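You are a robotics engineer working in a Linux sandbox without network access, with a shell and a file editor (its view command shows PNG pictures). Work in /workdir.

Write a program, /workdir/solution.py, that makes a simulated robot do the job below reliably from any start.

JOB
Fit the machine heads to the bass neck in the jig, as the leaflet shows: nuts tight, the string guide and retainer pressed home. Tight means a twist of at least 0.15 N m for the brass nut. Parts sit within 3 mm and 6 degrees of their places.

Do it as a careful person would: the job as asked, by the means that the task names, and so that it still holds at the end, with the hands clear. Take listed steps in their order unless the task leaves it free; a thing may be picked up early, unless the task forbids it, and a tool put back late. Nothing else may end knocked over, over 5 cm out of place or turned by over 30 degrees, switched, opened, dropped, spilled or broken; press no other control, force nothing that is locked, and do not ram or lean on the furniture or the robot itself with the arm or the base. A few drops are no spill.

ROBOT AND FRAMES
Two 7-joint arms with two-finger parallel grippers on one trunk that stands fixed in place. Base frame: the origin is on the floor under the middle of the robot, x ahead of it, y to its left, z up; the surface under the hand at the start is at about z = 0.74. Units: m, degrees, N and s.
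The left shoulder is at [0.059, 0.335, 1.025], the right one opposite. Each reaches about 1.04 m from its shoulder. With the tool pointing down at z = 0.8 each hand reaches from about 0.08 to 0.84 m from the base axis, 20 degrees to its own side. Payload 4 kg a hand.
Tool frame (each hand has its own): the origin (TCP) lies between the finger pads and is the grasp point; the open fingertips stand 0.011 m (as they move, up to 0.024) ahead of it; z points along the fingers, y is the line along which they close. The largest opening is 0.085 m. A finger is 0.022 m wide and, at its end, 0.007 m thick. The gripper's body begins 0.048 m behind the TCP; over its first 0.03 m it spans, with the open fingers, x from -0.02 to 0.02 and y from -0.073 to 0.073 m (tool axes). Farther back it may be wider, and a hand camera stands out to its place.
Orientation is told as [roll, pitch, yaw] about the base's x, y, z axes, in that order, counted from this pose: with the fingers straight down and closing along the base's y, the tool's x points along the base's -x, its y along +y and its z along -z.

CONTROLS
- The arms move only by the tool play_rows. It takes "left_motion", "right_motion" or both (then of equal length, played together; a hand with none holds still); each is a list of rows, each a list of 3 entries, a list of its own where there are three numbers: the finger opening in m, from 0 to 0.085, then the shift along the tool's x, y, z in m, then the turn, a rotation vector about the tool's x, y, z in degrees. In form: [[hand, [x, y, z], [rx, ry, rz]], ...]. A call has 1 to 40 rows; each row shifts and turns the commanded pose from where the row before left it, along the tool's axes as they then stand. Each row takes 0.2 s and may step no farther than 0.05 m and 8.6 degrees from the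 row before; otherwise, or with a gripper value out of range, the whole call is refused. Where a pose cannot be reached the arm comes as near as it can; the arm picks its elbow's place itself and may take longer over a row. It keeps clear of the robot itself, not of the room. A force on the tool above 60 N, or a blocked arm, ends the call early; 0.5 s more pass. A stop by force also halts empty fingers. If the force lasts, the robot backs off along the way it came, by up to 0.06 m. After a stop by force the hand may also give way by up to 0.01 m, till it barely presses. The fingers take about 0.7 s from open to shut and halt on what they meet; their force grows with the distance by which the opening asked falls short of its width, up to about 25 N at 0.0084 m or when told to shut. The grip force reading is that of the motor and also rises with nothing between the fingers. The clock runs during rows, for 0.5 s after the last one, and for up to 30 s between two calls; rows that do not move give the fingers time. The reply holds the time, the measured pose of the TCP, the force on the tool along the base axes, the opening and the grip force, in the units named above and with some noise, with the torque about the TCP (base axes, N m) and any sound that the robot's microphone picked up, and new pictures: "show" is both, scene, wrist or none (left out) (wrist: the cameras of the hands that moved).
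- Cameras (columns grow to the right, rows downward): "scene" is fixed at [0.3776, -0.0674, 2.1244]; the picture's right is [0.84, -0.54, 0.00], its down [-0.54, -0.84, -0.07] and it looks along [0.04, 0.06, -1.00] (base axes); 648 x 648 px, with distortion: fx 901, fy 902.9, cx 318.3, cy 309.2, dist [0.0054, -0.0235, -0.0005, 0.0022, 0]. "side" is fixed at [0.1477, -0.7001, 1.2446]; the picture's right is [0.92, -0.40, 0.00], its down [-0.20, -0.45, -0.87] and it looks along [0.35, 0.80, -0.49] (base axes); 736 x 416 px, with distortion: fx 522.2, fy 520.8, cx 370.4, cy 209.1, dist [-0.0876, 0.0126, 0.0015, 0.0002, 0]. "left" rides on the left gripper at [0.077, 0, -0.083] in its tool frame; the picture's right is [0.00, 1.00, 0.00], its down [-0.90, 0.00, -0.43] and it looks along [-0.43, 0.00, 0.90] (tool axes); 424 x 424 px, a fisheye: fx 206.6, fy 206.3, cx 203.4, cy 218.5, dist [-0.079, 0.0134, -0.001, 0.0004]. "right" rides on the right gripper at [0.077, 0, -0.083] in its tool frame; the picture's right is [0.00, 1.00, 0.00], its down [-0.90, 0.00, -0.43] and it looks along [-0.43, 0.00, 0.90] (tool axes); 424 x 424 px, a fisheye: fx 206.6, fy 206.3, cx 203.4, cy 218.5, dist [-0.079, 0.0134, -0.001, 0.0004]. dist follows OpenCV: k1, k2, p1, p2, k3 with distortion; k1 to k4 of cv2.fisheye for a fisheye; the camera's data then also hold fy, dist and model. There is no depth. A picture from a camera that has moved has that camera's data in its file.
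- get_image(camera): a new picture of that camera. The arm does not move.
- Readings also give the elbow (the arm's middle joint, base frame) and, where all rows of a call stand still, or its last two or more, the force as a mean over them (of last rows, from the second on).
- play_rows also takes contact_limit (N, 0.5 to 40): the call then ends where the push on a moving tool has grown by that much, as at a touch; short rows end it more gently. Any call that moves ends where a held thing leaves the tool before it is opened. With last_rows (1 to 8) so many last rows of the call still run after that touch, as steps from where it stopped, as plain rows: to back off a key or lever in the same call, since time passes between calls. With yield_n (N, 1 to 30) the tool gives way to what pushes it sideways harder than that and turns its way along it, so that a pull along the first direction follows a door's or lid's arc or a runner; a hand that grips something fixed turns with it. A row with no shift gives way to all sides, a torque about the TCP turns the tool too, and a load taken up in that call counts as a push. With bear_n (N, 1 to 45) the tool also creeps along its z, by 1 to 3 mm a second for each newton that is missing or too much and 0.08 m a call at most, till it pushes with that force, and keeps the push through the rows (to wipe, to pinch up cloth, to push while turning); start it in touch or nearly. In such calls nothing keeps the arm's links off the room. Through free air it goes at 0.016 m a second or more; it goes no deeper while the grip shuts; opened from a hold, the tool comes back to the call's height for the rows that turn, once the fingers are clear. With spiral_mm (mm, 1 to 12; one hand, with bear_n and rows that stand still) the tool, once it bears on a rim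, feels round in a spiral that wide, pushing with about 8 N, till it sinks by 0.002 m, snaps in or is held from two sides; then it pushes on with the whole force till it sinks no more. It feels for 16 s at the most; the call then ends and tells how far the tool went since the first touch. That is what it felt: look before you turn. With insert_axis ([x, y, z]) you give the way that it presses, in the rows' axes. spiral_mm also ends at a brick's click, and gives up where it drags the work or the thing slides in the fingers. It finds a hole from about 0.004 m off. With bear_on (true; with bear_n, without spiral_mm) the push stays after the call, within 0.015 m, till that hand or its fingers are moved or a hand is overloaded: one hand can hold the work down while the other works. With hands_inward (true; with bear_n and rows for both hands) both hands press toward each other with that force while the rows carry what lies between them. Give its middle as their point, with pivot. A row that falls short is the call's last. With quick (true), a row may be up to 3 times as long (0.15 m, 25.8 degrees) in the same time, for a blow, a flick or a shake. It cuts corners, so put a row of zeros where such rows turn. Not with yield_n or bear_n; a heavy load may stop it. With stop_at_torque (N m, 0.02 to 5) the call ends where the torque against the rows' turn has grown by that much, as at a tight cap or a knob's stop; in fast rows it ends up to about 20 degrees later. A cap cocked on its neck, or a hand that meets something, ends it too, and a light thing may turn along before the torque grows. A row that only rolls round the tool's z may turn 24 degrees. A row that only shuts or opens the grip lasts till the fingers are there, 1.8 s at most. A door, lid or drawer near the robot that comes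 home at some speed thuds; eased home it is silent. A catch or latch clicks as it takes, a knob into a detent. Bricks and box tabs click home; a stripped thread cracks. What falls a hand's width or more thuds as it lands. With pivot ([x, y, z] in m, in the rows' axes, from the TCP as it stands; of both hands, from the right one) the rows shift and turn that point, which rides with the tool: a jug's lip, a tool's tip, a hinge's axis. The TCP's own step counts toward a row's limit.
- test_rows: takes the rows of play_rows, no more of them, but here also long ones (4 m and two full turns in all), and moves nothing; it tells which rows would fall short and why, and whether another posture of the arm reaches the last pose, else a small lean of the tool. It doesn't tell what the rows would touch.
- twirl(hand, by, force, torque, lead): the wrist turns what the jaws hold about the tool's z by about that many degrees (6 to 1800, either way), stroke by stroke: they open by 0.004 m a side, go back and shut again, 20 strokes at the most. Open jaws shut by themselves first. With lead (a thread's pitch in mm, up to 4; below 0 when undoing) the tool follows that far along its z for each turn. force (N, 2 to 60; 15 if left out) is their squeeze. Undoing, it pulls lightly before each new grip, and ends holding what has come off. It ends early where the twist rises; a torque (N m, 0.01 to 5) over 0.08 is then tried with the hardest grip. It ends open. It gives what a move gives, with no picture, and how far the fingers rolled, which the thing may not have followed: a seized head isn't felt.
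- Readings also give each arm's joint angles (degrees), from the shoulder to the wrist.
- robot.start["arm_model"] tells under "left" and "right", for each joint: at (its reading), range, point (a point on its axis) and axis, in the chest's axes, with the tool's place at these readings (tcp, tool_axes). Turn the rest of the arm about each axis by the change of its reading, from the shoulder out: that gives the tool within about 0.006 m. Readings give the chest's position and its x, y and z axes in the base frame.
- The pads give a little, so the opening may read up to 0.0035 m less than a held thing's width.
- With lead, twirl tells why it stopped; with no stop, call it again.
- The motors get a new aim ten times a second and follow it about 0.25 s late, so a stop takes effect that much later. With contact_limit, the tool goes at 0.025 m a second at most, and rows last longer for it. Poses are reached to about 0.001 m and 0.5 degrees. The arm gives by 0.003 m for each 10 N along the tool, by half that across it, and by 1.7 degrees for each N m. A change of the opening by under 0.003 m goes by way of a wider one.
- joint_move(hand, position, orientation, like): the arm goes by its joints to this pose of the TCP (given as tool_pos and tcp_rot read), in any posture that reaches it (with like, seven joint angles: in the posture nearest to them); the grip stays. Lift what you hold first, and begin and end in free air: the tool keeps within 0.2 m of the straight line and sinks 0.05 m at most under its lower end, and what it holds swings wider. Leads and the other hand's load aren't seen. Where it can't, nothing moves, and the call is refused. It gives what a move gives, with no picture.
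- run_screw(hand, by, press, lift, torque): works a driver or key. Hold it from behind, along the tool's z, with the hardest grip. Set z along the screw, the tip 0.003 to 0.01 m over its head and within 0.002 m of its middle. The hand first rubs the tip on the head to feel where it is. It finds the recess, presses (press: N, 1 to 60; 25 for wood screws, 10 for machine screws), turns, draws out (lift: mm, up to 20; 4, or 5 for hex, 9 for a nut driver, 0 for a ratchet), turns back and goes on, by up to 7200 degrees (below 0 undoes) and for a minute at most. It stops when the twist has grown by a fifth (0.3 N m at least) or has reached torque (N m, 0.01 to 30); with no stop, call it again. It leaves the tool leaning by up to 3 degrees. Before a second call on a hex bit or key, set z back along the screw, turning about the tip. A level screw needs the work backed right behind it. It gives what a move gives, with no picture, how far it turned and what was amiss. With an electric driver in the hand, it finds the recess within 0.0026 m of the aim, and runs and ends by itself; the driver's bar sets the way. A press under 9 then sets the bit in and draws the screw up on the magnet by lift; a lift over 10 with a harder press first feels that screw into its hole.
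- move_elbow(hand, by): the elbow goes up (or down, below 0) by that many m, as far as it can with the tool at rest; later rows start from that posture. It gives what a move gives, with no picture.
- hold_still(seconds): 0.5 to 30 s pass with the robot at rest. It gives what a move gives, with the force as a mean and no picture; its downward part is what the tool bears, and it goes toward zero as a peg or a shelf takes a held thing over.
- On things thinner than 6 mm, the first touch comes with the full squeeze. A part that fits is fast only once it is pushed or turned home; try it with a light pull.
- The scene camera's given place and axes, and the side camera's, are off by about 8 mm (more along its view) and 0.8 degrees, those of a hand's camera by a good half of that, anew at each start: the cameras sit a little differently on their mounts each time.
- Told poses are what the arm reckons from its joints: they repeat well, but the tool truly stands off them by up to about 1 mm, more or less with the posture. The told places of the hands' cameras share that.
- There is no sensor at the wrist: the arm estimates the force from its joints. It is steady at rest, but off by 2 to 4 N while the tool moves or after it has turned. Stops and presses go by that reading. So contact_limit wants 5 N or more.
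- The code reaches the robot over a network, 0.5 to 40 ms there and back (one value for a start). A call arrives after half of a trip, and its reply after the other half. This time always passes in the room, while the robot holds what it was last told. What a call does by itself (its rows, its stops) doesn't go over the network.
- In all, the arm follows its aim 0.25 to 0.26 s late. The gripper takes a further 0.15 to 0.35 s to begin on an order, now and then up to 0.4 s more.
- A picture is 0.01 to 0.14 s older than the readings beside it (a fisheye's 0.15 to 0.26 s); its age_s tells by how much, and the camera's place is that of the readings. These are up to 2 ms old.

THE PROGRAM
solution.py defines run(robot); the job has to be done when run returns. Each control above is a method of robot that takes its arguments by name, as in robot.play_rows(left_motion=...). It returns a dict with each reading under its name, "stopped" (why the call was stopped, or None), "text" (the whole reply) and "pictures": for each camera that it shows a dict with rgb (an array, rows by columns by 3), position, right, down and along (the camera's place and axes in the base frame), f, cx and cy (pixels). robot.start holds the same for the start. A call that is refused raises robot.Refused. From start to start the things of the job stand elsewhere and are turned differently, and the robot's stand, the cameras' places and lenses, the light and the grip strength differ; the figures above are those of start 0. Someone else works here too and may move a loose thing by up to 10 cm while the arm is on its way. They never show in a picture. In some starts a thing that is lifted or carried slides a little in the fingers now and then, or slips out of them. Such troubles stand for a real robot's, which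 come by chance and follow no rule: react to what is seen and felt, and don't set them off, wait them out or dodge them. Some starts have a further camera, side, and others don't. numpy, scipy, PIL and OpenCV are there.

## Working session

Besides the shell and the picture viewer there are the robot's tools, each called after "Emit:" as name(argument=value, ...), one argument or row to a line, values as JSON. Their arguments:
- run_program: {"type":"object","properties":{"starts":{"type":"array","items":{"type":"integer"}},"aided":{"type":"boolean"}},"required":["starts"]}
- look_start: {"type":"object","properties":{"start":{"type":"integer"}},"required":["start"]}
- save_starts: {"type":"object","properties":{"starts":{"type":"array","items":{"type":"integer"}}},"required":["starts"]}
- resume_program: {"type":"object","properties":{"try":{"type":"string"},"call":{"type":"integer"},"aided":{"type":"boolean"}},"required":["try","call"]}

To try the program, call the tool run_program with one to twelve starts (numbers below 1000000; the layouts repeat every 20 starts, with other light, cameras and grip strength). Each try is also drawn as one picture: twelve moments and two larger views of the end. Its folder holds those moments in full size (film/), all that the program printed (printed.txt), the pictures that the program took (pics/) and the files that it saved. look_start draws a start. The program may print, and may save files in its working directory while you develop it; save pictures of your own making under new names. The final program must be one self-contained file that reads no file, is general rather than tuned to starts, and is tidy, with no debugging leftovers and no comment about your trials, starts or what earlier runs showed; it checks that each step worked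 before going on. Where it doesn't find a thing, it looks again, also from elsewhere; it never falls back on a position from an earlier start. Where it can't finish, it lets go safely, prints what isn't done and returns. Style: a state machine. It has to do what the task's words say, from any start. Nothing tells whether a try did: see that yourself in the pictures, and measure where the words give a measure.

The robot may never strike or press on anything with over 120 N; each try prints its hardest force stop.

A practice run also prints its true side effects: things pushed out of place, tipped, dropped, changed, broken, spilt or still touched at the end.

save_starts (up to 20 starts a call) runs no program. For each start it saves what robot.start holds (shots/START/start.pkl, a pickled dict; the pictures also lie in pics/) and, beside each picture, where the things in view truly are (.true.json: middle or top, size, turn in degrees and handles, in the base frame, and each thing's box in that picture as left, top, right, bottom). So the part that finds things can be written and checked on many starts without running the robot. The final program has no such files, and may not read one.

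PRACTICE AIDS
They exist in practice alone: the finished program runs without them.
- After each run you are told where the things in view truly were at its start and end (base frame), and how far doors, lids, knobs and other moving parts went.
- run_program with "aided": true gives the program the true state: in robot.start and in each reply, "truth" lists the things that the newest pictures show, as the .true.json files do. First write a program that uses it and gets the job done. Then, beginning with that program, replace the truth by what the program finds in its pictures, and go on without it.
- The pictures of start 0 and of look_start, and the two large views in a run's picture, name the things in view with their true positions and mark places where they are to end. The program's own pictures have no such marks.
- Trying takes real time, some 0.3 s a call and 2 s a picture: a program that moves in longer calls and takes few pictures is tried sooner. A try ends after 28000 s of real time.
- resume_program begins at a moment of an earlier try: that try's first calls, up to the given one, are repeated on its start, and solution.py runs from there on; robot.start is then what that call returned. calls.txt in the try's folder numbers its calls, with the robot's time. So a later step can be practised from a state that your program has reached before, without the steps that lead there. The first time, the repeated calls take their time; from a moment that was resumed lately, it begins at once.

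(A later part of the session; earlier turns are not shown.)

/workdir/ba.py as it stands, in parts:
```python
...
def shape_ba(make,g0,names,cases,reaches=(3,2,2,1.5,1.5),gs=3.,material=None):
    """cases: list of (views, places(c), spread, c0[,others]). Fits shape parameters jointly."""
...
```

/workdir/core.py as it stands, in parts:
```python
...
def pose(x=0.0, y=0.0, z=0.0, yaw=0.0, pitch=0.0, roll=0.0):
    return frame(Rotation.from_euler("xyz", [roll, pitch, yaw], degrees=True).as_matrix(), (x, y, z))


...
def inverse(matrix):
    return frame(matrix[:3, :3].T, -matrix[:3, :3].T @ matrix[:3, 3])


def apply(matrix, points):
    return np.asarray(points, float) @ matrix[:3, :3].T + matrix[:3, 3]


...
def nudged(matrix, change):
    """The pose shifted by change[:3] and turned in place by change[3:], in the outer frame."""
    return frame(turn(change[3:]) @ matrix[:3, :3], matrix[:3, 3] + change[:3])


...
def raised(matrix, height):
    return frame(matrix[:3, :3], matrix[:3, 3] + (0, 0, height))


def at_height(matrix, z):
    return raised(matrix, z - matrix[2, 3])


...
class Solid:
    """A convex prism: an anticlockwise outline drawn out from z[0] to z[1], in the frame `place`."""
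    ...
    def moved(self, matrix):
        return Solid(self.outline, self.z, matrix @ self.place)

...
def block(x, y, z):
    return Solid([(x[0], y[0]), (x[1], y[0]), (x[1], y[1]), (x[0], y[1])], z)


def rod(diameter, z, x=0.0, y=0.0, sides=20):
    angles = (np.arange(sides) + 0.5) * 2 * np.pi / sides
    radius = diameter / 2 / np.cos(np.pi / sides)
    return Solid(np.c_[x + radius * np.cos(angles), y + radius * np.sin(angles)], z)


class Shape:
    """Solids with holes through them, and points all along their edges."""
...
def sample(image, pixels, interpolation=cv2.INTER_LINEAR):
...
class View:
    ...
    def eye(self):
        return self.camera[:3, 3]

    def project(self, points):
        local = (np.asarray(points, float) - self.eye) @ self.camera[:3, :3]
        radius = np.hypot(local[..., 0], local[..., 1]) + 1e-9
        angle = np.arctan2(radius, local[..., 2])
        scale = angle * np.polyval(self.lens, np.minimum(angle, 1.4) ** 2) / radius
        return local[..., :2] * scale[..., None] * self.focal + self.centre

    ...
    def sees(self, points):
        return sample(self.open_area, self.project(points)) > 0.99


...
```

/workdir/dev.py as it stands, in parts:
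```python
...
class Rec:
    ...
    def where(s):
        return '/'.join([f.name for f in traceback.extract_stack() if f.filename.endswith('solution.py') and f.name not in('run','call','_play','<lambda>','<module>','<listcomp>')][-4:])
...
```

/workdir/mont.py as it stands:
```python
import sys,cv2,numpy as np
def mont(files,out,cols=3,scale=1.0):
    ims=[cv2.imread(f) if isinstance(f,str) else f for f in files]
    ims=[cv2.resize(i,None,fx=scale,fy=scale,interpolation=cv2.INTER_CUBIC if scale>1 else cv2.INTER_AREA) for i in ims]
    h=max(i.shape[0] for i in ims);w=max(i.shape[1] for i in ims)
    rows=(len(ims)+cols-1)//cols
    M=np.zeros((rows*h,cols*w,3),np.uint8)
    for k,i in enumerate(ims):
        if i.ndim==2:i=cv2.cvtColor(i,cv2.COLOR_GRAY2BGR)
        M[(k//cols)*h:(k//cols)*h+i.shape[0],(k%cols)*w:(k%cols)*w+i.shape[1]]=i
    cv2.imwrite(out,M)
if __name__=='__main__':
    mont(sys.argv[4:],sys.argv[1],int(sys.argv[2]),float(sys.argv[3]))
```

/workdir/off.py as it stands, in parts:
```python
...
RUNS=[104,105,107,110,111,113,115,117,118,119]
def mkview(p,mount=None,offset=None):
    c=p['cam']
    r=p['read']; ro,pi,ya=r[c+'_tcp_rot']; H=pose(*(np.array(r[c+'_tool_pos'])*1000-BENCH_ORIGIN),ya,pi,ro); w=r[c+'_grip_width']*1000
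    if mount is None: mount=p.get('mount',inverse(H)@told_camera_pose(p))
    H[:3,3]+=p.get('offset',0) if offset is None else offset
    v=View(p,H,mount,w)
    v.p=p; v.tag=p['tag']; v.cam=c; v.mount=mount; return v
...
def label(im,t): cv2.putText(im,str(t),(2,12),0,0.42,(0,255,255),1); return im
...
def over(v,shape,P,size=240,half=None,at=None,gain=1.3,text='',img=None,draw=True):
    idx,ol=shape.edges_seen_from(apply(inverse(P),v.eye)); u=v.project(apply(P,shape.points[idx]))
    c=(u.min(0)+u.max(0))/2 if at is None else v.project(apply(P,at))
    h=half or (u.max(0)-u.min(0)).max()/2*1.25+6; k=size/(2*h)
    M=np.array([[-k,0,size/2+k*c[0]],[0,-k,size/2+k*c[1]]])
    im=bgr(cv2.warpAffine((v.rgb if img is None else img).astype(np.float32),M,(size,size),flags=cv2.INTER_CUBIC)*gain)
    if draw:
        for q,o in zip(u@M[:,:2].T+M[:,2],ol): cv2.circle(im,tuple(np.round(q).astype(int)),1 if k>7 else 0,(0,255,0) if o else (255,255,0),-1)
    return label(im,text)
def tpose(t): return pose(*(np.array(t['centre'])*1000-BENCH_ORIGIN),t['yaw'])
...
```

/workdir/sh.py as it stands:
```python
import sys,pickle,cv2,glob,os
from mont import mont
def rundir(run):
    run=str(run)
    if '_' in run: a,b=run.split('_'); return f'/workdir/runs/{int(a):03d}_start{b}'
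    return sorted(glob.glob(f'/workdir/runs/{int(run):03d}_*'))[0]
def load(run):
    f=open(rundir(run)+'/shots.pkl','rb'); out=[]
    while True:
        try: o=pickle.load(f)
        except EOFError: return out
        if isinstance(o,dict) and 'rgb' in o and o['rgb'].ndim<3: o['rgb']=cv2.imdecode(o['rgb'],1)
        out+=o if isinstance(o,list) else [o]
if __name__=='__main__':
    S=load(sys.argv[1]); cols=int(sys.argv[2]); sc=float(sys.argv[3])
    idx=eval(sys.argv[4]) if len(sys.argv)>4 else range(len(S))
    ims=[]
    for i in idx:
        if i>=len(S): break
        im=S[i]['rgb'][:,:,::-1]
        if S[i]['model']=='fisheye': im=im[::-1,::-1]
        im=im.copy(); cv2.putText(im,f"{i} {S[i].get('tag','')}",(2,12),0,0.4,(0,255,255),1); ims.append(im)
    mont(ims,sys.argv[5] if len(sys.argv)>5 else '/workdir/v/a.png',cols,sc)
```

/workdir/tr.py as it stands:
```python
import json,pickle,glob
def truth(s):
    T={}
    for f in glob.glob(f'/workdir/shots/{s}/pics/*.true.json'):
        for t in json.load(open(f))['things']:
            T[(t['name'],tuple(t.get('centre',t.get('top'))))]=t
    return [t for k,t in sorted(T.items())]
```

```bash
cd /workdir; sed -i 's/idx,ol=shape/idx,ol,_=shape/' off.py; cat >> off.py <<'E'
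def views(s):
    C=pickle.load(open('/workdir/v/cal.pkl','rb'))[s]
    return [mkview(p,C[p['cam']][1]) for p in load('14_%d'%s)],C['left'][0]
def truth_of(v,name): return [t for t in v.p['truth'] if name in t['name']]
E
cat > z2.py <<'E'
from off import *
ims=[]; D=Shape([rod(10,(0,1))])
for s in (104,118):
    V,J=views(s)
    for name,half,n in(('head',42,4),('guide',32,2),('retainer',20,1),('washer',24,1)):
        for v in [v for v in V if v.tag.startswith(name)][:n]:
            xy=np.array(v.tag.split()[1:],float); t=min(truth_of(v,name),key=lambda t:np.linalg.norm(tpose(t)[:2,3]-xy))
            ims.append(over(v,D,tpose(t),180,half*1.2,(0,0,0),1.3,name,draw=False))
for s in (104,105,113,118):
    V,J=views(s)
    for v in [v for v in V if v.tag=='held'][1:5:3]: ims.append(over(v,D,v.hand,180,70,(0,0,0),1.3,'held',draw=False))
mont(ims,'v/a.png',8,1)
E
python3 z2.py; python3 -c "
from sh import *
for r in ('5_20','6_20','7_20','8_20','9_20','10_20','11_20','12_20'):
  try: S=load(r); print(r,'read' in S[0],[(i,p['cam'][0],p.get('tag')) for i,p in enumerate(S)])
  except Exception as e: print(r,e)
"
```

```text
5_20 True [(0, 'l', 'look'), (1, 'l', 'look'), (2, 'l', 'look'), (3, 'l', 'look'), (4, 'l', 'look'), (5, 'l', 'look'), (6, 'l', 'look'), (7, 'l', 'look'), (8, 'l', 'look'), (9, 'l', 'look'), (10, 'l', 'look'), (11, 'l', 'look'), (12, 'l', 'look'), (13, 'l', 'look'), (14, 'l', 'look'), (15, 'l', 'look'), (16, 'l', 'look'), (17, 'l', 'look'), (18, 'l', 'look'), (19, 'l', 'look'), (20, 'l', 'look'), (21, 'l', 'look'), (22, 'l', 'look'), (23, 'l', 'look'), (24, 'l', 'look'), (25, 'l', 'look'), (26, 'l', 'look'), (27, 'l', 'look'), (28, 'l', 'look'), (29, 'l', 'look'), (30, 'l', 'look'), (31, 'l', 'look'), (32, 'l', 'look'), (33, 'l', 'look'), (34, 'l', 'look'),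 (35, 'l', 'look'), (36, 'l', 'look'), (37, 'l', 'look'), (38, 'l', 'look'), (39, 'l', 'look')]
6_20 True [(0, 'l', 'look'), (1, 'r', 'look'), (2, 'r', 'look'), (3, 'r', 'look'), (4, 'r', 'look'), (5, 'r', 'look'), (6, 'l', 'look'), (7, 'r', 'look'), (8, 'l', 'look'), (9, 'r', 'look'), (10, 'l', 'look'), (11, 'r', 'look'), (12, 'l', 'look'), (13, 'r', 'look'), (14, 'l', 'look')]
7_20 True [(0, 'l', 'look'), (1, 'r', 'look'), (2, 'r', 'look'), (3, 'r', 'look'), (4, 'r', 'look'), (5, 'r', 'look'), (6, 'r', 'look'), (7, 'l', 'look'), (8, 'r', 'look'), (9, 'l', 'look'), (10, 'r', 'look'), (11, 'r', 'look'), (12, 'r', 'look'), (13, 'r', 'look'), (14, 'r', 'look'), (15, 'r', 'look'), (16, 'r', 'look'), (17, 'l', 'look'), (18, 'r', 'look'), (19, 'l', 'look'), (20, 'r', 'look'), (21, 'r', 'look'), (22, 'r', 'look'), (23, 'r', 'look'), (24, 'r', 'look'), (25, 'r', 'look'), (26, 'r', 'look'), (27, 'l', 'look'), (28, 'r', 'look'), (29, 'l', 'look'), (30, 'r', 'look'), (31, 'r', 'look'), (32, 'r', 'look'), (33, 'r', 'look'), (34, 'r', 'look'), (35, 'r', 'look'), (36, 'r', 'look'), (37, 'l', 'look'), (38, 'r', 'look'), (39, 'l', 'look'), (40, 'r', 'look'), (41, 'r', 'look')]
8_20 True [(0, 'r', 'look')]
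9_20 True [(0, 'r', 'look'), (1, 'r', 'look'), (2, 'r', 'look'), (3, 'r', 'look'), (4, 'r', 'look'), (5, 'r', 'look'), (6, 'l', 'look'), (7, 'r', 'look'), (8, 'l', 'look'), (9, 'r', 'look'), (10, 'l', 'look'), (11, 'r', 'look'), (12, 'l', 'look'), (13, 'r', 'look'), (14, 'l', 'look'), (15, 'r', 'look'), (16, 'l', 'look'), (17, 'r', 'look'), (18, 'l', 'look'), (19, 'r', 'look'), (20, 'l', 'look'), (21, 'r', 'look'), (22, 'r', 'look'), (23, 'r', 'look'), (24, 'r', 'look'), (25, 'r', 'look')]
10_20 True [(0, 'r', 'look'), (1, 'r', 'look'), (2, 'r', 'look'), (3, 'r', 'look'), (4, 'r', 'look'), (5, 'r', 'look'), (6, 'r', 'look'), (7, 'r', 'look'), (8, 'r', 'look'), (9, 'r', 'look'), (10, 'r', 'look'), (11, 'r', 'look'), (12, 'r', 'look'), (13, 'r', 'look'), (14, 'r', 'look'), (15, 'r', 'look'), (16, 'r', 'look'), (17, 'r', 'look'), (18, 'r', 'look'), (19, 'r', 'look'), (20, 'r', 'look'), (21, 'r', 'look'), (22, 'r', 'look'), (23, 'r', 'look'), (24, 'r', 'look'), (25, 'l', 'look')]
11_20 True [(0, 'r', 'look'), (1, 'r', 'look'), (2, 'r', 'look'), (3, 'r', 'look'), (4, 'r', 'look'), (5, 'r', 'look'), (6, 'r', 'look'), (7, 'r', 'look'), (8, 'r', 'look'), (9, 'r', 'look'), (10, 'r', 'look'), (11, 'r', 'look'), (12, 'r', 'look'), (13, 'r', 'look'), (14, 'r', 'look'), (15, 'r', 'look'), (16, 'r', 'look'), (17, 'r', 'look'), (18, 'r', 'look'), (19, 'r', 'look'), (20, 'r', 'look'), (21, 'r', 'look'), (22, 'r', 'look'), (23, 'r', 'look'), (24, 'r', 'look'), (25, 'r', 'look'), (26, 'r', 'look'), (27, 'r', 'look'), (28, 'r', 'look'), (29, 'r', 'look'), (30, 'r', 'look')]
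12_20 True [(0, 'r', 'tell/look'), (1, 'r', 'tell/look'), (2, 'r', 'tell/look'), (3, 'r', 'tell/look'), (4, 'r', 'tell/look'), (5, 'r', 'tell/look'), (6, 'r', 'tell/look'), (7, 'r', 'look'), (8, 'r', 'look'), (9, 'r', 'look'), (10, 'r', 'tell/look'), (11, 'r', 'look'), (12, 'r', 'tell/look'), (13, 'r', 'tell/look'), (14, 'r', 'tell/look'), (15, 'r', 'tell/look'), (16, 'r', 'tell/look'), (17, 'r', 'tell/look'), (18, 'r', 'tell/look'), (19, 'r', 'tell/look'), (20, 'r', 'tell/look'), (21, 'r', 'look'), (22, 'r', 'look'), (23, 'r', 'look'), (24, 'r', 'look'), (25, 'r', 'look'), (26, 'r', 'look'), (27, 'r', 'look'), (28, 'r', 'look'), (29, 'r', 'look'), (30, 'r', 'look'), (31, 'r', 'look'), (32, 'r', 'look'), (33, 'r', 'look'), (34, 'r', 'look'), (35, 'r', 'look'), (36, 'r', 'look'), (37, 'r', 'look'), (38, 'r', 'look'), (39, 'r', 'look'), (40, 'r', 'look'), (41, 'r', 'look'), (42, 'r', 'look'), (43, 'r', 'look'), (44, 'r', 'look'), (45, 'r', 'look'), (46, 'r', 'look'), (47, 'r', 'look'), (48, 'r', 'look'), (49, 'r', 'look'), (50, 'r', 'look')]
```

View /workdir/v/a.png

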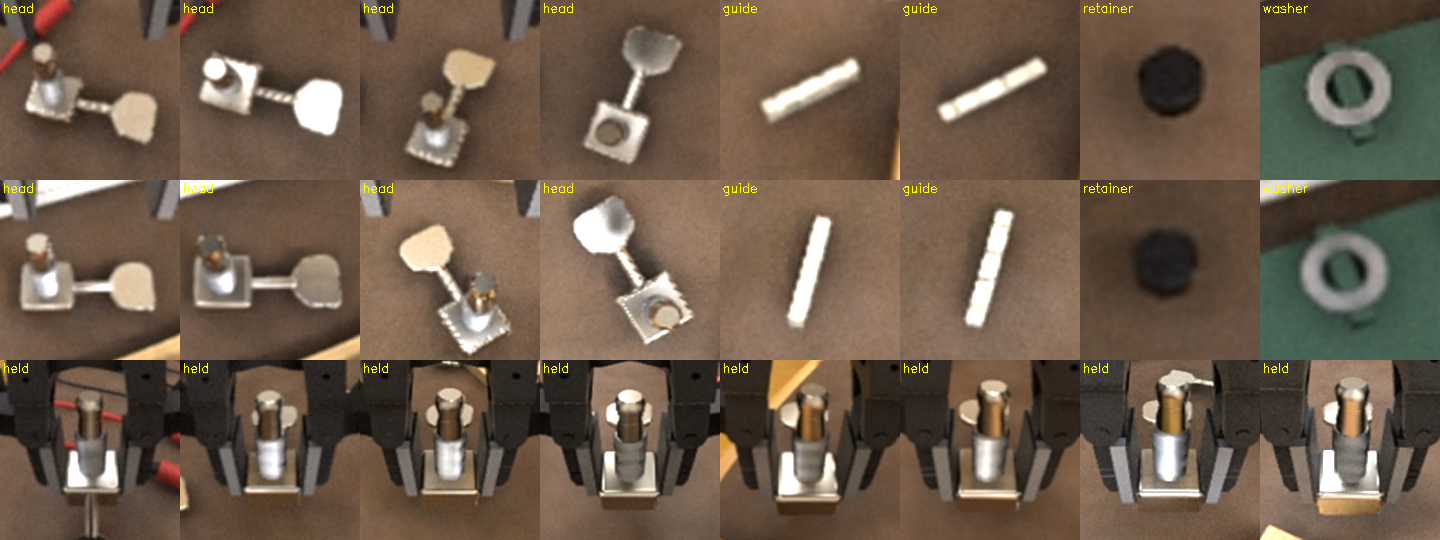

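```bash
cd /workdir; cat > j3.py <<'E'
from ba import *
import sys
VV={s:views(s)[0] for s in RUNS if s not in(110,)}
def collect(name,tag,fix,spread,cond=lambda t:t['tilt']==0,dist=250):
    cases=[]
    for s,V in VV.items():
        seen=set()
        for v in V:
            if not v.tag.startswith(tag) or v.tag in seen: continue
            seen.add(v.tag); xy=np.array(v.tag.split()[1:] or [0,0],float); ts=truth_of(v,name)
            if not ts: continue
            t=min(ts,key=lambda t:np.linalg.norm(tpose(t)[:2,3]-xy))
            if not cond(t): continue
            P=fix(tpose(t)); vs=[w for w in V if w.cam==v.cam and np.linalg.norm(w.eye-P[:3,3])<dist and w.sees(P[None,:3,3])[0] and any(u['centre']==t['centre'] for u in truth_of(w,name))]
            if vs: cases.append((vs,(lambda P,n:lambda c:[nudged(P,c)]*n)(P,len(vs)),spread,np.zeros(6)))
    return cases
def show(cases,cs,S,n=8,size=180):
    ims=[]
    for k in np.linspace(0,len(cases)-1,n).astype(int):
        vs=cases[k][0]; P=cases[k][1](cs[k])[0]; v=min(vs,key=lambda v:np.linalg.norm(v.eye-P[:3,3])); ims.append(over(v,S,P,size))
    print('   offsets mean',np.mean(cs,0),'sd',np.std(cs,0),len(cs)); return ims
flat=[1,1,.01,.01,.01,2]
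def head(g):
    w,h,rb,hb,rp,hp,rs,k0,k1=g[:9]
    return Shape([block((-w,w),(-w,w),(0,h)),rod(rb,(10,hb)),rod(rp,(30,hp)),rod(rs,(10,38),sides=12).moved(pose(z=(k0+k1)/2,pitch=90)),Solid(np.reshape(g[9:],(-1,2)),(k0,k1))])
if __name__=='__main__':
    ims=[]
    C=collect('machine','head',lambda P:at_height(P,0)@pose(yaw=-90)@pose(-22),flat)
    key=[33,-4,39,-12,52,-14,57,-9,57,9,51,14,40,12,33,4]
    g,cs=shape_ba(head,np.array([14,15,14,40,11,59.5,5,8,12]+key,float),'w h db hb dp hp ds k0 k1'.split()+['x','y']*8,C); ims+=show(C,cs,head(g))
    print('   local',np.mean([c[1](np.zeros(6))[0][:3,:3].T@x[:3] for c,x in zip(C,cs)],0))
    C=collect('nut','nut',lambda P:raised(P,-4),flat); mk=lambda g:Shape([rod(g[0],(0,g[1]),sides=6)],[rod(g[2],(0,g[1]))])
    g,cs=shape_ba(mk,[21,8,14],'d h hole'.split(),C); ims+=show(C,cs,mk(g),5)
    C=collect('washer','washer',lambda P:raised(P,-1),flat); mk=lambda g:Shape([rod(g[0],(0,g[1]))],[rod(g[2],(0,g[1]))])
    g,cs=shape_ba(mk,[24.5,2,15],'d h hole'.split(),C); ims+=show(C,cs,mk(g),1)
    C=collect('guide','guide',lambda P:raised(P,-5),flat); mk=lambda g:Shape([block((-g[0],g[0]),(-g[1],g[1]),(0,g[2]))])
    g,cs=shape_ba(mk,[2.5,22,10],'x y h'.split(),C); ims+=show(C,cs,mk(g),1)
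    C=collect('retainer','retainer',lambda P:raised(P,-10),flat); mk=lambda g:Shape([rod(g[0],(g[1],g[2])),rod(4,(0,14))])
    g,cs=shape_ba(mk,[17,12,20],'d z0 z1'.split(),C); ims+=show(C,cs,mk(g),1)
    mont(ims,'v/a.png',8,1)
E
time python3 j3.py
```

```text
med|r| 0.42 w=13.25 h=14.06 db=13.45 hb=40.87 dp=9.59 hp=58.88 ds=4.02 k0=10.71 k1=11.59 x=34.23 y=-4.29 x=40.16 y=-12.65 x=53.92 y=-14.55 x=57.99 y=-11.83 x=57.75 y=9.42 x=51.93 y=14.19 x=40.21 y=12.75 x=34.25 y=4.36
   offsets mean [ 0.02 -0.05  0.   -0.    0.    0.05] sd [0.41 0.44 0.   0.   0.   0.37] 36
   local [-0.06  0.2   0.  ]
med|r| 0.25 d=21.25 h=8.04 hole=13.91
   offsets mean [ 0.2   0.19  0.    0.    0.   -0.02] sd [0.53 0.69 0.   0.   0.   0.19] 27
med|r| 0.26 d=25.09 h=1.84 hole=14.15
   offsets mean [ 0.22  0.02  0.    0.   -0.   -0.02] sd [0.58 0.77 0.   0.   0.   0.05] 9
med|r| 0.26 x=2.95 y=22.23 h=10.30
   offsets mean [-0.17  0.05  0.   -0.   -0.    0.  ] sd [0.3  0.42 0.   0.   0.   0.21] 9
med|r| 0.29 d=16.49 z0=11.76? z1=18.35
   offsets mean [ 0.16  0.04  0.   -0.    0.   -0.01] sd [0.46 0.54 0.   0.   0.   0.02] 9
real	0m13.581s
user	0m13.238s
sys	0m0.315s
```

View /workdir/v/a.png

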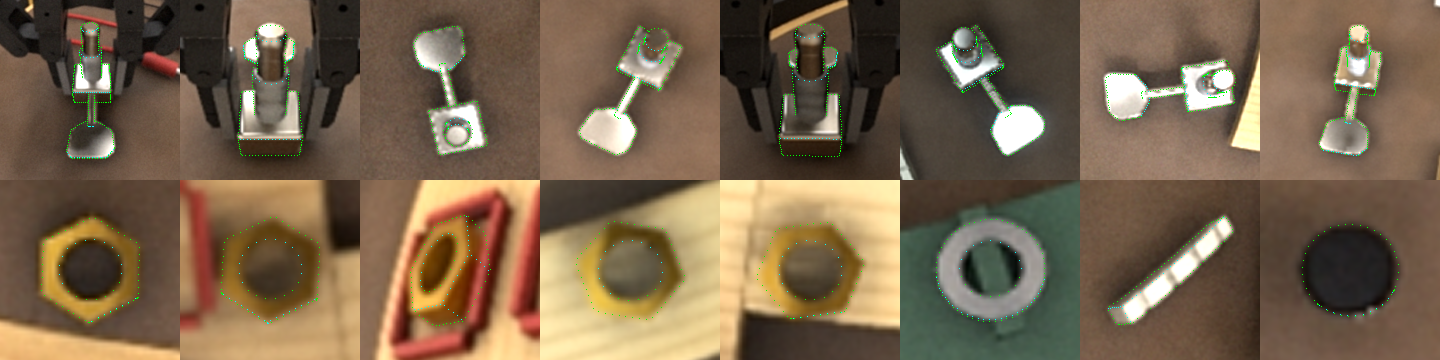

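```bash
cd /workdir; cat > j4.py <<'E'
from j3 import *
stock=[-71,-33,-68,-39.5,-61,-42,57,-42,88,-22.5,88,22.5,57,42,-49,42,-58,39.5,-64,33,-67,22]
dots=[174,224,268,308,360,404]
def neck(g):
    top,ft,dh,px,dp,a,b,c,w0,w1,dd,sb=g[:12]; D=g[12:18]; w=lambda x:w0+(w1-w0)*(x-88)/339
    tr=lambda x0,x1,z:Solid([(x0,-w(x0)),(x1,-w(x1)),(x1,w(x1)),(x0,w(x0))],z)
    return Shape([Solid(np.reshape(g[18:],(-1,2)),(0,top)),tr(86,427,(0,sb)),tr(a,b,(5,ft)),tr(c,427,(5,ft))],[rod(dh,(0,top),x,y) for x in(-32,32) for y in(-24,24)]+[rod(dp,(5,top),px)]+[rod(dd,(20,ft),x) for x in D],spacing=3)
C=[]
for s,V in VV.items():
    for v in V:
        if v.tag=='neck':
            t=truth_of(v,'bass')[0]; P=tpose(t)@pose(-178,0,-12.3); print(s,t['centre'],t['yaw'],t['tilt'],[(u['centre'],u['yaw']) for u in truth_of(v,'cradle')])
            if t['tilt']: break
            vs=[w for w in V if w.cam=='right' and w.tag in('neck','survey','calib') and any(u['centre']==t['centre'] for u in truth_of(w,'bass')) and abs(apply(inverse(P),w.eye)[1])<90]
            C.append((vs,(lambda P,n:lambda c:[nudged(at_height(P,22),c)]*n)(P,len(vs)),[2,2,.05,.2,.2,1],np.zeros(6))); break
g,cs=shape_ba(neck,np.array([16,25,14.8,70,4.6,90,95,102,22.5,28,7.5,19]+dots+stock,float),'top ft dh px dp a b c w0 w1 dd sb'.split()+['dot']*6+['x','y']*11,C,(5,4,3,2,2,1.5,1.5))
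print(np.array(cs)); S=neck(g); ims=[]
k=0; v=[v for v in C[k][0] if v.tag=='neck']; P=C[k][1](cs[k])[0]
ims=[over(v[0],S,P,480,110,(20,0,16),1.1),over(v[1],S,P,480,50,(98,0,20),1.5)]
V=VV[111]; v=[v for v in V if v.tag=='neck'][-1]; ims.append(cv2.resize(bgr(v.rgb[::-1,::-1]*1.3),(480,480)))
mont(ims,'v/a.png',3,1)
E
time python3 j4.py
```

```text
104 [0.292, -0.154, 0.774] -90.0 0 [([0.292, -0.153, 0.751], -90.0)]
105 [0.338, -0.059, 0.774] -85.0 0 [([0.338, -0.058, 0.751], -85.0)]
107 [0.276, -0.208, 0.774] -92.0 0 [([0.276, -0.207, 0.751], -92.0)]
111 [0.392, -0.149, 0.774] -90.0 0 [([0.392, -0.148, 0.751], -90.0)]
113 [0.358, -0.089, 0.774] -87.0 0 [([0.357, -0.088, 0.751], -87.0)]
115 [0.288, -0.173, 0.774] -85.0 0 [([0.288, -0.172, 0.751], -85.0)]
117 [0.421, -0.064, 0.774] -90.0 0 [([0.421, -0.063, 0.751], -90.0)]
118 [0.411, -0.262, 0.774] -87.0 0 [([0.411, -0.261, 0.751], -87.0)]
119 [0.293, -0.15, 0.774] -103.0 0 [([0.293, -0.149, 0.751], -103.0)]
med|r| 0.28 top=15.13 ft=24.82 dh=14.68 px=69.85 dp=3.98 a=90.02 b=97.39 c=101.32 w0=22.17 w1=27.59 dd=6.23 sb=21.19? dot=172.87 dot=223.17 dot=268.00 dot=307.86 dot=359.81 dot=403.40 x=-73.02 y=-32.61? x=-68.55? y=-39.50? x=-61.91? y=-42.17 x=57.46? y=-41.88 x=88.53? y=-23.07? x=88.78? y=22.83? x=57.82? y=42.01 x=-49.54? y=41.95 x=-57.57? y=39.76? x=-64.65? y=33.32? x=-67.76? y=24.48?
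[[-1.28  1.55 -0.   -0.07  0.03  0.55]
 [-0.05  0.66  0.   -0.25 -0.06 -0.18]
 [ 1.16  1.23  0.01 -0.02  0.04 -0.21]
 [ 0.65  1.2  -0.   -0.01 -0.01 -0.21]
 [-0.47 -0.17 -0.01 -0.09 -0.02  0.04]
 [-0.66  0.62  0.   -0.07  0.08  0.09]
 [-1.1   0.77  0.    0.01 -0.04  0.29]
 [-0.55  2.08  0.   -0.06 -0.01  0.25]
 [ 0.09  1.17  0.01 -0.18  0.02 -0.2 ]]
real	0m13.387s
user	0m12.882s
sys	0m0.309s
```

View /workdir/v/a.png

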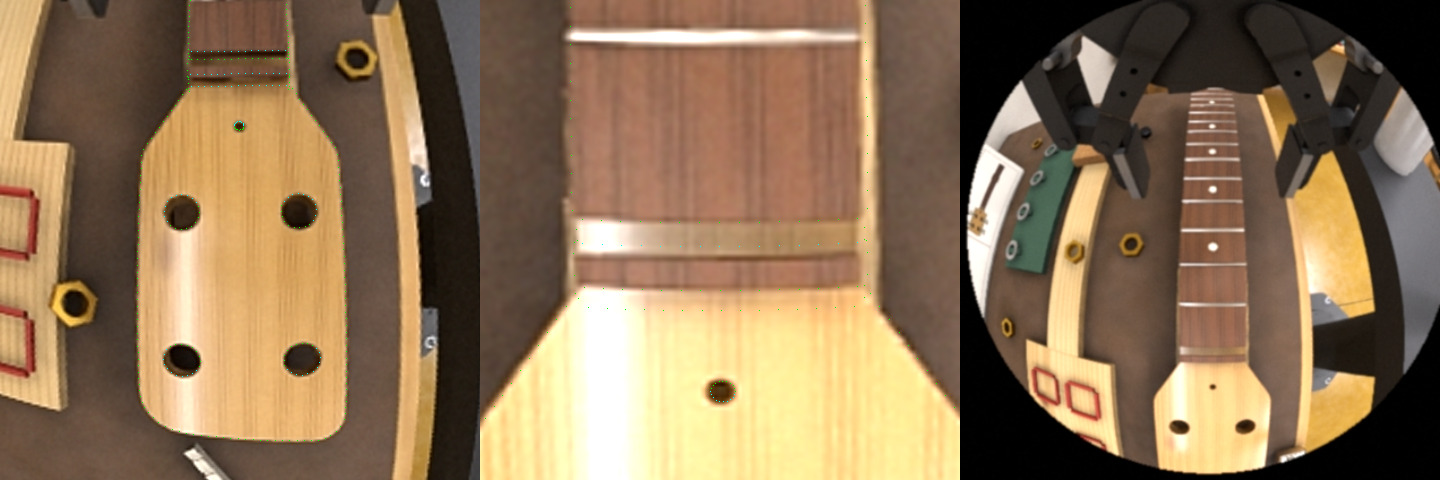

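```bash
cd /workdir; cat >> j4.py <<'E'
xs=np.arange(86,108,.5); pr=[]
for k in range(len(C)):
    v=[v for v in C[k][0] if v.tag=='neck'][-1]; P=C[k][1](cs[k])[0]; X,Y=np.meshgrid(xs,np.arange(-12,12.))
    pr.append(sample(v.rgb,v.project(apply(P,np.stack([X,Y,0*X+25],-1)))).mean(0))
print('eye',apply(inverse(P),v.eye)); pr=np.mean(pr,0); print('PROF',' '.join('%.1f:%d/%.2f'%(x,p[1],p[1]/p[0]) for x,p in zip(xs,pr)))
E
python3 j4.py | tail -2
cat > c1.py <<'E'
from off import *
rs=np.random.RandomState(0); D=[]
def box(x,y,z,n=60): return np.c_[rs.uniform(*x,n),rs.uniform(*y,n),np.full(n,z)]
def ring(r,z,n=24): a=rs.rand(n)*6.283; return np.c_[r*np.cos(a),r*np.sin(a),np.full(n,z)]
for s in RUNS:
    V,J=views(s)
    for k,v in enumerate(V):
        if s==110 and v.cam=='left': continue
        T=v.p['truth']; L={}
        def add(n,P): 
            P=P[v.sees(P)&(np.linalg.norm((P-v.eye)[:,:2],axis=1)<0.9*v.eye[2])]; L[n]=np.r_[L.get(n,np.zeros((0,3))),sample(v.rgb,v.project(P))]
        B=apply(J,np.r_[box((-250,-75),(-150,300),0,900),box((-75,400),(-110,150),0,900)]); loc=apply(inverse(J),B)
        ok=~((loc[:,0]>-85)&(loc[:,0]<370)&(abs(loc[:,1])<np.where(loc[:,0]<95,70,50)))
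        for t in T:
            P=tpose(t); l=apply(inverse(P),B); n=t['name']; m=t['size'][2]*1000+12+(90 if n=='washer' else 0)+(20 if 'neck' in n else 0)
            ok&=~((abs(l[:,0])<t['size'][0]*500+m)&(abs(l[:,1])<t['size'][1]*500+m))
            if t['tilt'] or v.tag=='over': continue
            if 'nut' in n: add('brass',apply(P,ring(9,3.5)))
            if 'washer' in n: add('washer',apply(P,ring(10,1)))
            if 'guide' in n: add('white',apply(P,box((-.5,.5),(-19,19),3)))
            if 'retainer' in n: add('black',apply(P,box((-4,4),(-4,4),8)))
            if 'machine' in n: H=at_height(P,0)@pose(yaw=-90)@pose(-22); add('key',apply(H,box((40,54),(-9,9),11,20))); add('gearbox',apply(H,ring(10.5,14)))
            if 'bass' in n: N=at_height(P,22)@pose(-178); add('maple',apply(N,box((-60,60),(-13,13),15))); add('fret',apply(N,box((106,128),(-17,17),25)))
        add('bench',B[ok]); add('wood',apply(J,box((-10,10),(-50,50),12))); add('wood',apply(J,box((90,270),(-15,15),12))); add('cork',apply(J,box((295,330),(-25,25),28)))
        add('red',apply(J,np.r_[box((-44,-20),(41,41.5),15,10),box((20,44),(-41.5,-41),15,10)]))
        W=[tpose(t) for t in T if t['name']=='washer']
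        if len(W)==4: add('green',np.mean([w[:3,3] for w in W],0)*[1,1,0]+box((-48,-28),(-60,60),10))
        D.append((s,v.cam,k,v.tag,v.eye[2],L))
pickle.dump(D,open('v/col.pkl','wb'))
for s in RUNS:
    for c in('right','left'):
        d=[x for x in D if x[0]==s and x[1]==c]
        if not d: continue
        b=np.array([np.median(x[5]['bench'],0) for x in d if len(x[5]['bench'])>20]); w=np.array([np.median(x[5]['wood'],0) for x in d if len(x[5]['wood'])>20])
        print(s,c[0],np.median(b,0).round(),'G range',b[:,1].min().round(),b[:,1].max().round(),'sd lnRG lnGB',np.std(np.log(b[:,:2]/b[:,1:]),0).round(3).tolist(),'wood',np.median(w,0).round(),np.log(np.median(w,0)/np.median(b,0)))
E
python3 c1.py
```

```text
eye [109.48   2.05 180.25]
PROF 86.0:134/0.79 86.5:131/0.79 87.0:128/0.79 87.5:125/0.79 88.0:123/0.79 88.5:120/0.79 89.0:117/0.79 89.5:110/0.78 90.0:99/0.76 90.5:86/0.74 91.0:79/0.72 91.5:76/0.72 92.0:76/0.72 92.5:76/0.72 93.0:76/0.72 93.5:76/0.72 94.0:75/0.72 94.5:73/0.72 95.0:69/0.72 95.5:69/0.73 96.0:77/0.76 96.5:84/0.78 97.0:87/0.79 97.5:88/0.80 98.0:88/0.80 98.5:88/0.80 99.0:88/0.80 99.5:89/0.80 100.0:89/0.79 100.5:87/0.78 101.0:83/0.76 101.5:77/0.74 102.0:74/0.72 102.5:74/0.72 103.0:75/0.71 103.5:75/0.71 104.0:76/0.71 104.5:76/0.71 105.0:75/0.71 105.5:75/0.71 106.0:75/0.71 106.5:75/0.71 107.0:75/0.71 107.5:75/0.71Traceback (most recent call last):
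  File "/workdir/c1.py", line 15, in <module>
    P=tpose(t); l=apply(inverse(P),B); n=t['name']; m=t['size'][2]*1000+12+(90 if n=='washer' else 0)+(20 if 'neck' in n else 0)
  File "/workdir/off.py", line 33, in tpose
    def tpose(t): return pose(*(np.array(t['centre'])*1000-BENCH_ORIGIN),t['yaw'])
                                                                         ~^^^^^^^
KeyError: 'yaw'
```

```bash
cd /workdir; sed -i "s/t\['yaw'\])$/t.get('yaw',0))/" off.py; python3 c1.py; python3 -c "
from tr import *
for s in (4,6,7,10,15,17,18,19):
  for t in truth(s):
    if t['tilt']>3: print(s,{k:v for k,v in t.items() if k not in('box','name')})
"
```

```text
4 {'centre': [0.372, 0.038, 0.75], 'size': [0.021, 0.024, 0.008], 'yaw': 164.0, 'tilt': 41, 'foot_top_z': [0.739, 0.762]}
4 {'centre': [0.464, -0.153, 0.751], 'size': [0.021, 0.024, 0.008], 'yaw': -136.0, 'tilt': 90, 'foot_top_z': [0.74, 0.761]}
6 {'centre': [0.615, -0.077, 0.75], 'size': [0.021, 0.024, 0.008], 'yaw': 92.0, 'tilt': 90, 'foot_top_z': [0.74, 0.761]}
7 {'centre': [0.405, -0.154, 0.75], 'size': [0.021, 0.024, 0.008], 'yaw': 42.0, 'tilt': 35, 'foot_top_z': [0.738, 0.762]}
7 {'centre': [0.487, -0.264, 0.749], 'size': [0.021, 0.024, 0.008], 'yaw': 116.0, 'tilt': 34, 'foot_top_z': [0.737, 0.761]}
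7 {'centre': [0.496, 0.023, 0.751], 'size': [0.021, 0.024, 0.008], 'yaw': -110.0, 'tilt': 54, 'foot_top_z': [0.736, 0.766]}
10 {'centre': [0.485, -0.108, 0.749], 'size': [0.021, 0.024, 0.008], 'yaw': 61.0, 'tilt': 30, 'foot_top_z': [0.737, 0.76]}
15 {'centre': [0.407, -0.011, 0.751], 'size': [0.021, 0.024, 0.008], 'yaw': -103.0, 'tilt': 49, 'foot_top_z': [0.736, 0.765]}
17 {'centre': [0.612, 0.006, 0.751], 'size': [0.021, 0.024, 0.008], 'yaw': 75.0, 'tilt': 50, 'foot_top_z': [0.736, 0.765]}
18 {'centre': [0.612, -0.198, 0.751], 'size': [0.021, 0.024, 0.008], 'yaw': 175.0, 'tilt': 53, 'foot_top_z': [0.74, 0.762]}
19 {'centre': [0.485, -0.261, 0.75], 'size': [0.021, 0.024, 0.008], 'yaw': 98.0, 'tilt': 90, 'foot_top_z': [0.735, 0.766]}Traceback (most recent call last):
  File "/workdir/c1.py", line 15, in <module>
    P=tpose(t); l=apply(inverse(P),B); n=t['name']; m=t['size'][2]*1000+12+(90 if n=='washer' else 0)+(20 if 'neck' in n else 0)
                                                      ~^^^^^^^^
KeyError: 'size'
```

```bash
cd /workdir; sed -i "s/T=v.p\['truth'\]; L={}/T=[t for t in v.p['truth'] if 'size' in t]; L={}; X.update({t['name']:t for t in v.p['truth'] if 'size' not in t})/; s/; D=\[\]$/; D=[]; X={}/" c1.py; echo "print(X)" >> c1.py; python3 c1.py
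```

```text
104 r [84. 64. 49.] G range 63.0 65.0 sd lnRG lnGB [0.005, 0.006] wood [195. 161. 114.] [0.84 0.92 0.84]
104 l [86. 66. 51.] G range 59.0 73.0 sd lnRG lnGB [0.007, 0.01] wood [196. 162. 113.] [0.82 0.89 0.79]
numpy/_core/fromnumeric.py:3860: RuntimeWarning: Mean of empty slice.
  return _methods._mean(a, axis=axis, dtype=dtype,
numpy/_core/_methods.py:144: RuntimeWarning: invalid value encountered in scalar divide
  ret = ret.dtype.type(ret / rcount)
Traceback (most recent call last):
  File "/workdir/c1.py", line 35, in <module>
    print(s,c[0],np.median(b,0).round(),'G range',b[:,1].min().round(),b[:,1].max().round(),'sd lnRG lnGB',np.std(np.log(b[:,:2]/b[:,1:]),0).round(3).tolist(),'wood',np.median(w,0).round(),np.log(np.median(w,0)/np.median(b,0)))
                                                  ~^^^^^
IndexError: too many indices for array: array is 1-dimensional, but 2 were indexed
```

```bash
cd /workdir; sed -i "s/b=np.array(\[np.median(x\[5\]\['bench'\],0) for x in d if len(x\[5\]\['bench'\])>20\])/b=np.array([np.median(x[5]['bench'],0) for x in d if len(x[5]['bench'])>3] or [[1,1,1]])/" c1.py; python3 c1.py
```

```text
104 r [86. 65. 50.] G range 63.0 72.0 sd lnRG lnGB [0.016, 0.023] wood [195. 161. 114.] [0.81 0.9  0.82]
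104 l [91. 71. 55.] G range 59.0 77.0 sd lnRG lnGB [0.012, 0.024] wood [196. 162. 113.] [0.77 0.83 0.73]
105 r [91. 72. 57.] G range 57.0 133.0 sd lnRG lnGB [0.072, 0.059] wood [209. 176. 124.] [0.83 0.9  0.78]
105 l [89. 68. 51.] G range 59.0 88.0 sd lnRG lnGB [0.011, 0.021] wood [221. 181. 122.] [0.91 0.98 0.87]
107 r [73. 55. 42.] G range 47.0 61.0 sd lnRG lnGB [0.014, 0.024] wood [180. 147.  99.] [0.9  0.99 0.87]
107 l [84. 66. 51.] G range 62.0 74.0 sd lnRG lnGB [0.007, 0.015] wood [183. 152. 105.] [0.78 0.84 0.72]
110 r [92. 70. 52.] G range 58.0 79.0 sd lnRG lnGB [0.018, 0.026] wood [217. 176. 119.] [0.85 0.92 0.83]
111 r [95. 74. 57.] G range 68.0 77.0 sd lnRG lnGB [0.009, 0.007] wood [209. 174. 126.] [0.79 0.86 0.79]
111 l [98. 74. 56.] G range 70.0 78.0 sd lnRG lnGB [0.009, 0.018] wood [216. 178. 125.] [0.79 0.88 0.81]
113 r [81. 62. 47.] G range 55.0 69.0 sd lnRG lnGB [0.011, 0.024] wood [190. 157. 104.] [0.85 0.92 0.79]
113 l [88. 66. 50.] G range 48.0 77.0 sd lnRG lnGB [0.023, 0.039] wood [199. 159. 103.] [0.82 0.88 0.73]
115 r [74. 56. 40.] G range 47.0 61.0 sd lnRG lnGB [0.018, 0.035] wood [174. 141.  91.] [0.85 0.93 0.83]
115 l [71. 54. 40.] G range 43.0 60.0 sd lnRG lnGB [0.017, 0.032] wood [170. 138.  91.] [0.87 0.94 0.81]
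117 r [78. 65. 53.] G range 52.0 75.0 sd lnRG lnGB [0.013, 0.018] wood [182. 163. 114.] [0.85 0.92 0.77]
117 l [70. 60. 50.] G range 53.0 68.0 sd lnRG lnGB [0.015, 0.019] wood [159. 145. 105.] [0.82 0.88 0.75]
118 r [89. 71. 58.] G range 59.0 78.0 sd lnRG lnGB [0.012, 0.02] wood [193. 163. 117.] [0.78 0.83 0.7 ]
118 l [114.  92.  74.] G range 77.0 110.0 sd lnRG lnGB [0.026, 0.041] wood [234. 199. 144.] [0.72 0.77 0.66]
119 r [83. 64. 52.] G range 59.0 75.0 sd lnRG lnGB [0.014, 0.026] wood [200. 170. 126.] [0.88 0.97 0.89]
119 l [108.  85.  67.] G range 77.0 91.0 sd lnRG lnGB [0.006, 0.01] wood [226. 189. 135.] [0.74 0.8  0.7 ]
{'red patch lead': {'name': 'red patch lead', 'centre': [0.458, 0.333, 0.743], 'corners': [[0.403, 0.347, 0.743], [0.403, 0.319, 0.743], [0.527, 0.312, 0.747], [0.527, 0.354, 0.747]], 'top_z': 0.747}, 'black power lead': {'name': 'black power lead', 'centre': [0.465, 0.415, 0.742], 'corners': [[0.405, 0.431, 0.742], [0.405, 0.399, 0.742], [0.541, 0.394, 0.746], [0.541, 0.436, 0.746]], 'top_z': 0.746}}
```

```bash
cd /workdir; cat > c2.py <<'E'
from off import *
D=pickle.load(open('v/col.pkl','rb')); F={}
def feat(c): l=np.log(c+4.); return np.stack([l[...,1],l[...,0]-l[...,1],l[...,1]-l[...,2]],-1)
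cur=None
for s,cam,k,tag,h,L in D:
    if s!=cur: V=views(s)[0]; cur=s
    v=V[k]; f=feat(cv2.blur(v.rgb.astype(np.float32),(3,3)))[v.open_area>0]; m=(abs(f-(4.2,.24,.24))<(.55,.11,.13)).all(1); b=np.median(f[m],0)
    for n,c in L.items(): F.setdefault(n,[]).append(feat(c)-b)
ims=[]
for n in F:
    f=np.concatenate(F[n]); print('%-8s'%n,len(f),*[np.percentile(f[:,i],[2,15,50,85,98]) for i in range(3)])
    H=[np.histogram2d(-f[:,2],f[:,i],(130,110),[(-1.9,.7),r])[0] for i,r in((1,(-.8,.8)),(0,(-1.6,1.6)))]
    im=np.concatenate([255*(h/h.max())**.35 for h in H],1).astype(np.uint8); im=cv2.applyColorMap(cv2.resize(im,None,fx=1.6,fy=1.6),cv2.COLORMAP_INFERNO)
    im[152]=80; im[:,88]=80; im[:,264]=80; im[:,-1]=255; ims.append(label(im,n))
mont(ims,'v/a.png',4,1)
E
python3 c2.py
```

```text
bench    10341 [-0.18 -0.06  0.02  0.11  0.25] [-0.05 -0.01  0.01  0.03  0.05] [-0.07 -0.02  0.01  0.05  0.08]
wood     22154 [0.39 0.76 0.87 0.97 1.06] [-0.09 -0.07 -0.06 -0.03  0.07] [0.07 0.09 0.13 0.16 0.2 ]
cork     7423 [0.   0.42 0.52 0.6  0.71] [0.   0.07 0.09 0.11 0.14] [0.15 0.22 0.24 0.26 0.33]
red      3929 [-0.38 -0.19 -0.    0.18  0.44] [0.18 0.38 0.53 0.67 0.76] [-0.13 -0.07 -0.01  0.1   0.19]
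green    7035 [0.06 0.14 0.22 0.34 0.47] [-0.54 -0.53 -0.51 -0.48 -0.46] [-0.07 -0.05 -0.04 -0.02 -0.01]
key      9998 [-0.07  0.55  0.74  1.09  1.31] [-0.24 -0.2  -0.15 -0.11 -0.06] [-0.24 -0.18 -0.1  -0.03  0.06]
gearbox  12667 [-0.41  0.2   0.51  0.96  1.28] [-0.23 -0.2  -0.16 -0.1   0.07] [-0.24 -0.18 -0.12 -0.04  0.15]
maple    6294 [0.67 0.74 0.83 0.94 1.25] [-0.18 -0.02  0.01  0.02  0.04] [-0.16  0.12  0.23  0.29  0.32]
fret     4175 [-0.06  0.03  0.14  0.26  0.4 ] [-0.02  0.06  0.1   0.13  0.15] [-0.11 -0.04  0.01  0.05  0.09]
washer   7623 [0.33 0.46 0.61 0.86 1.19] [-0.25 -0.23 -0.21 -0.2  -0.18] [-0.23 -0.2  -0.18 -0.17 -0.15]
brass    8247 [0.01 0.2  0.39 0.7  1.11] [-0.08  0.    0.05  0.08  0.11] [0.4  0.51 0.63 0.75 0.88]
white    6486 [0.76 0.92 1.03 1.11 1.2 ] [-0.21 -0.19 -0.18 -0.17 -0.16] [-0.16 -0.14 -0.12 -0.11 -0.09]
black    5444 [-1.22 -1.05 -0.84 -0.25  0.12] [-0.24 -0.21 -0.18 -0.14 -0.1 ] [-0.29 -0.26 -0.22 -0.17 -0.1 ]
```

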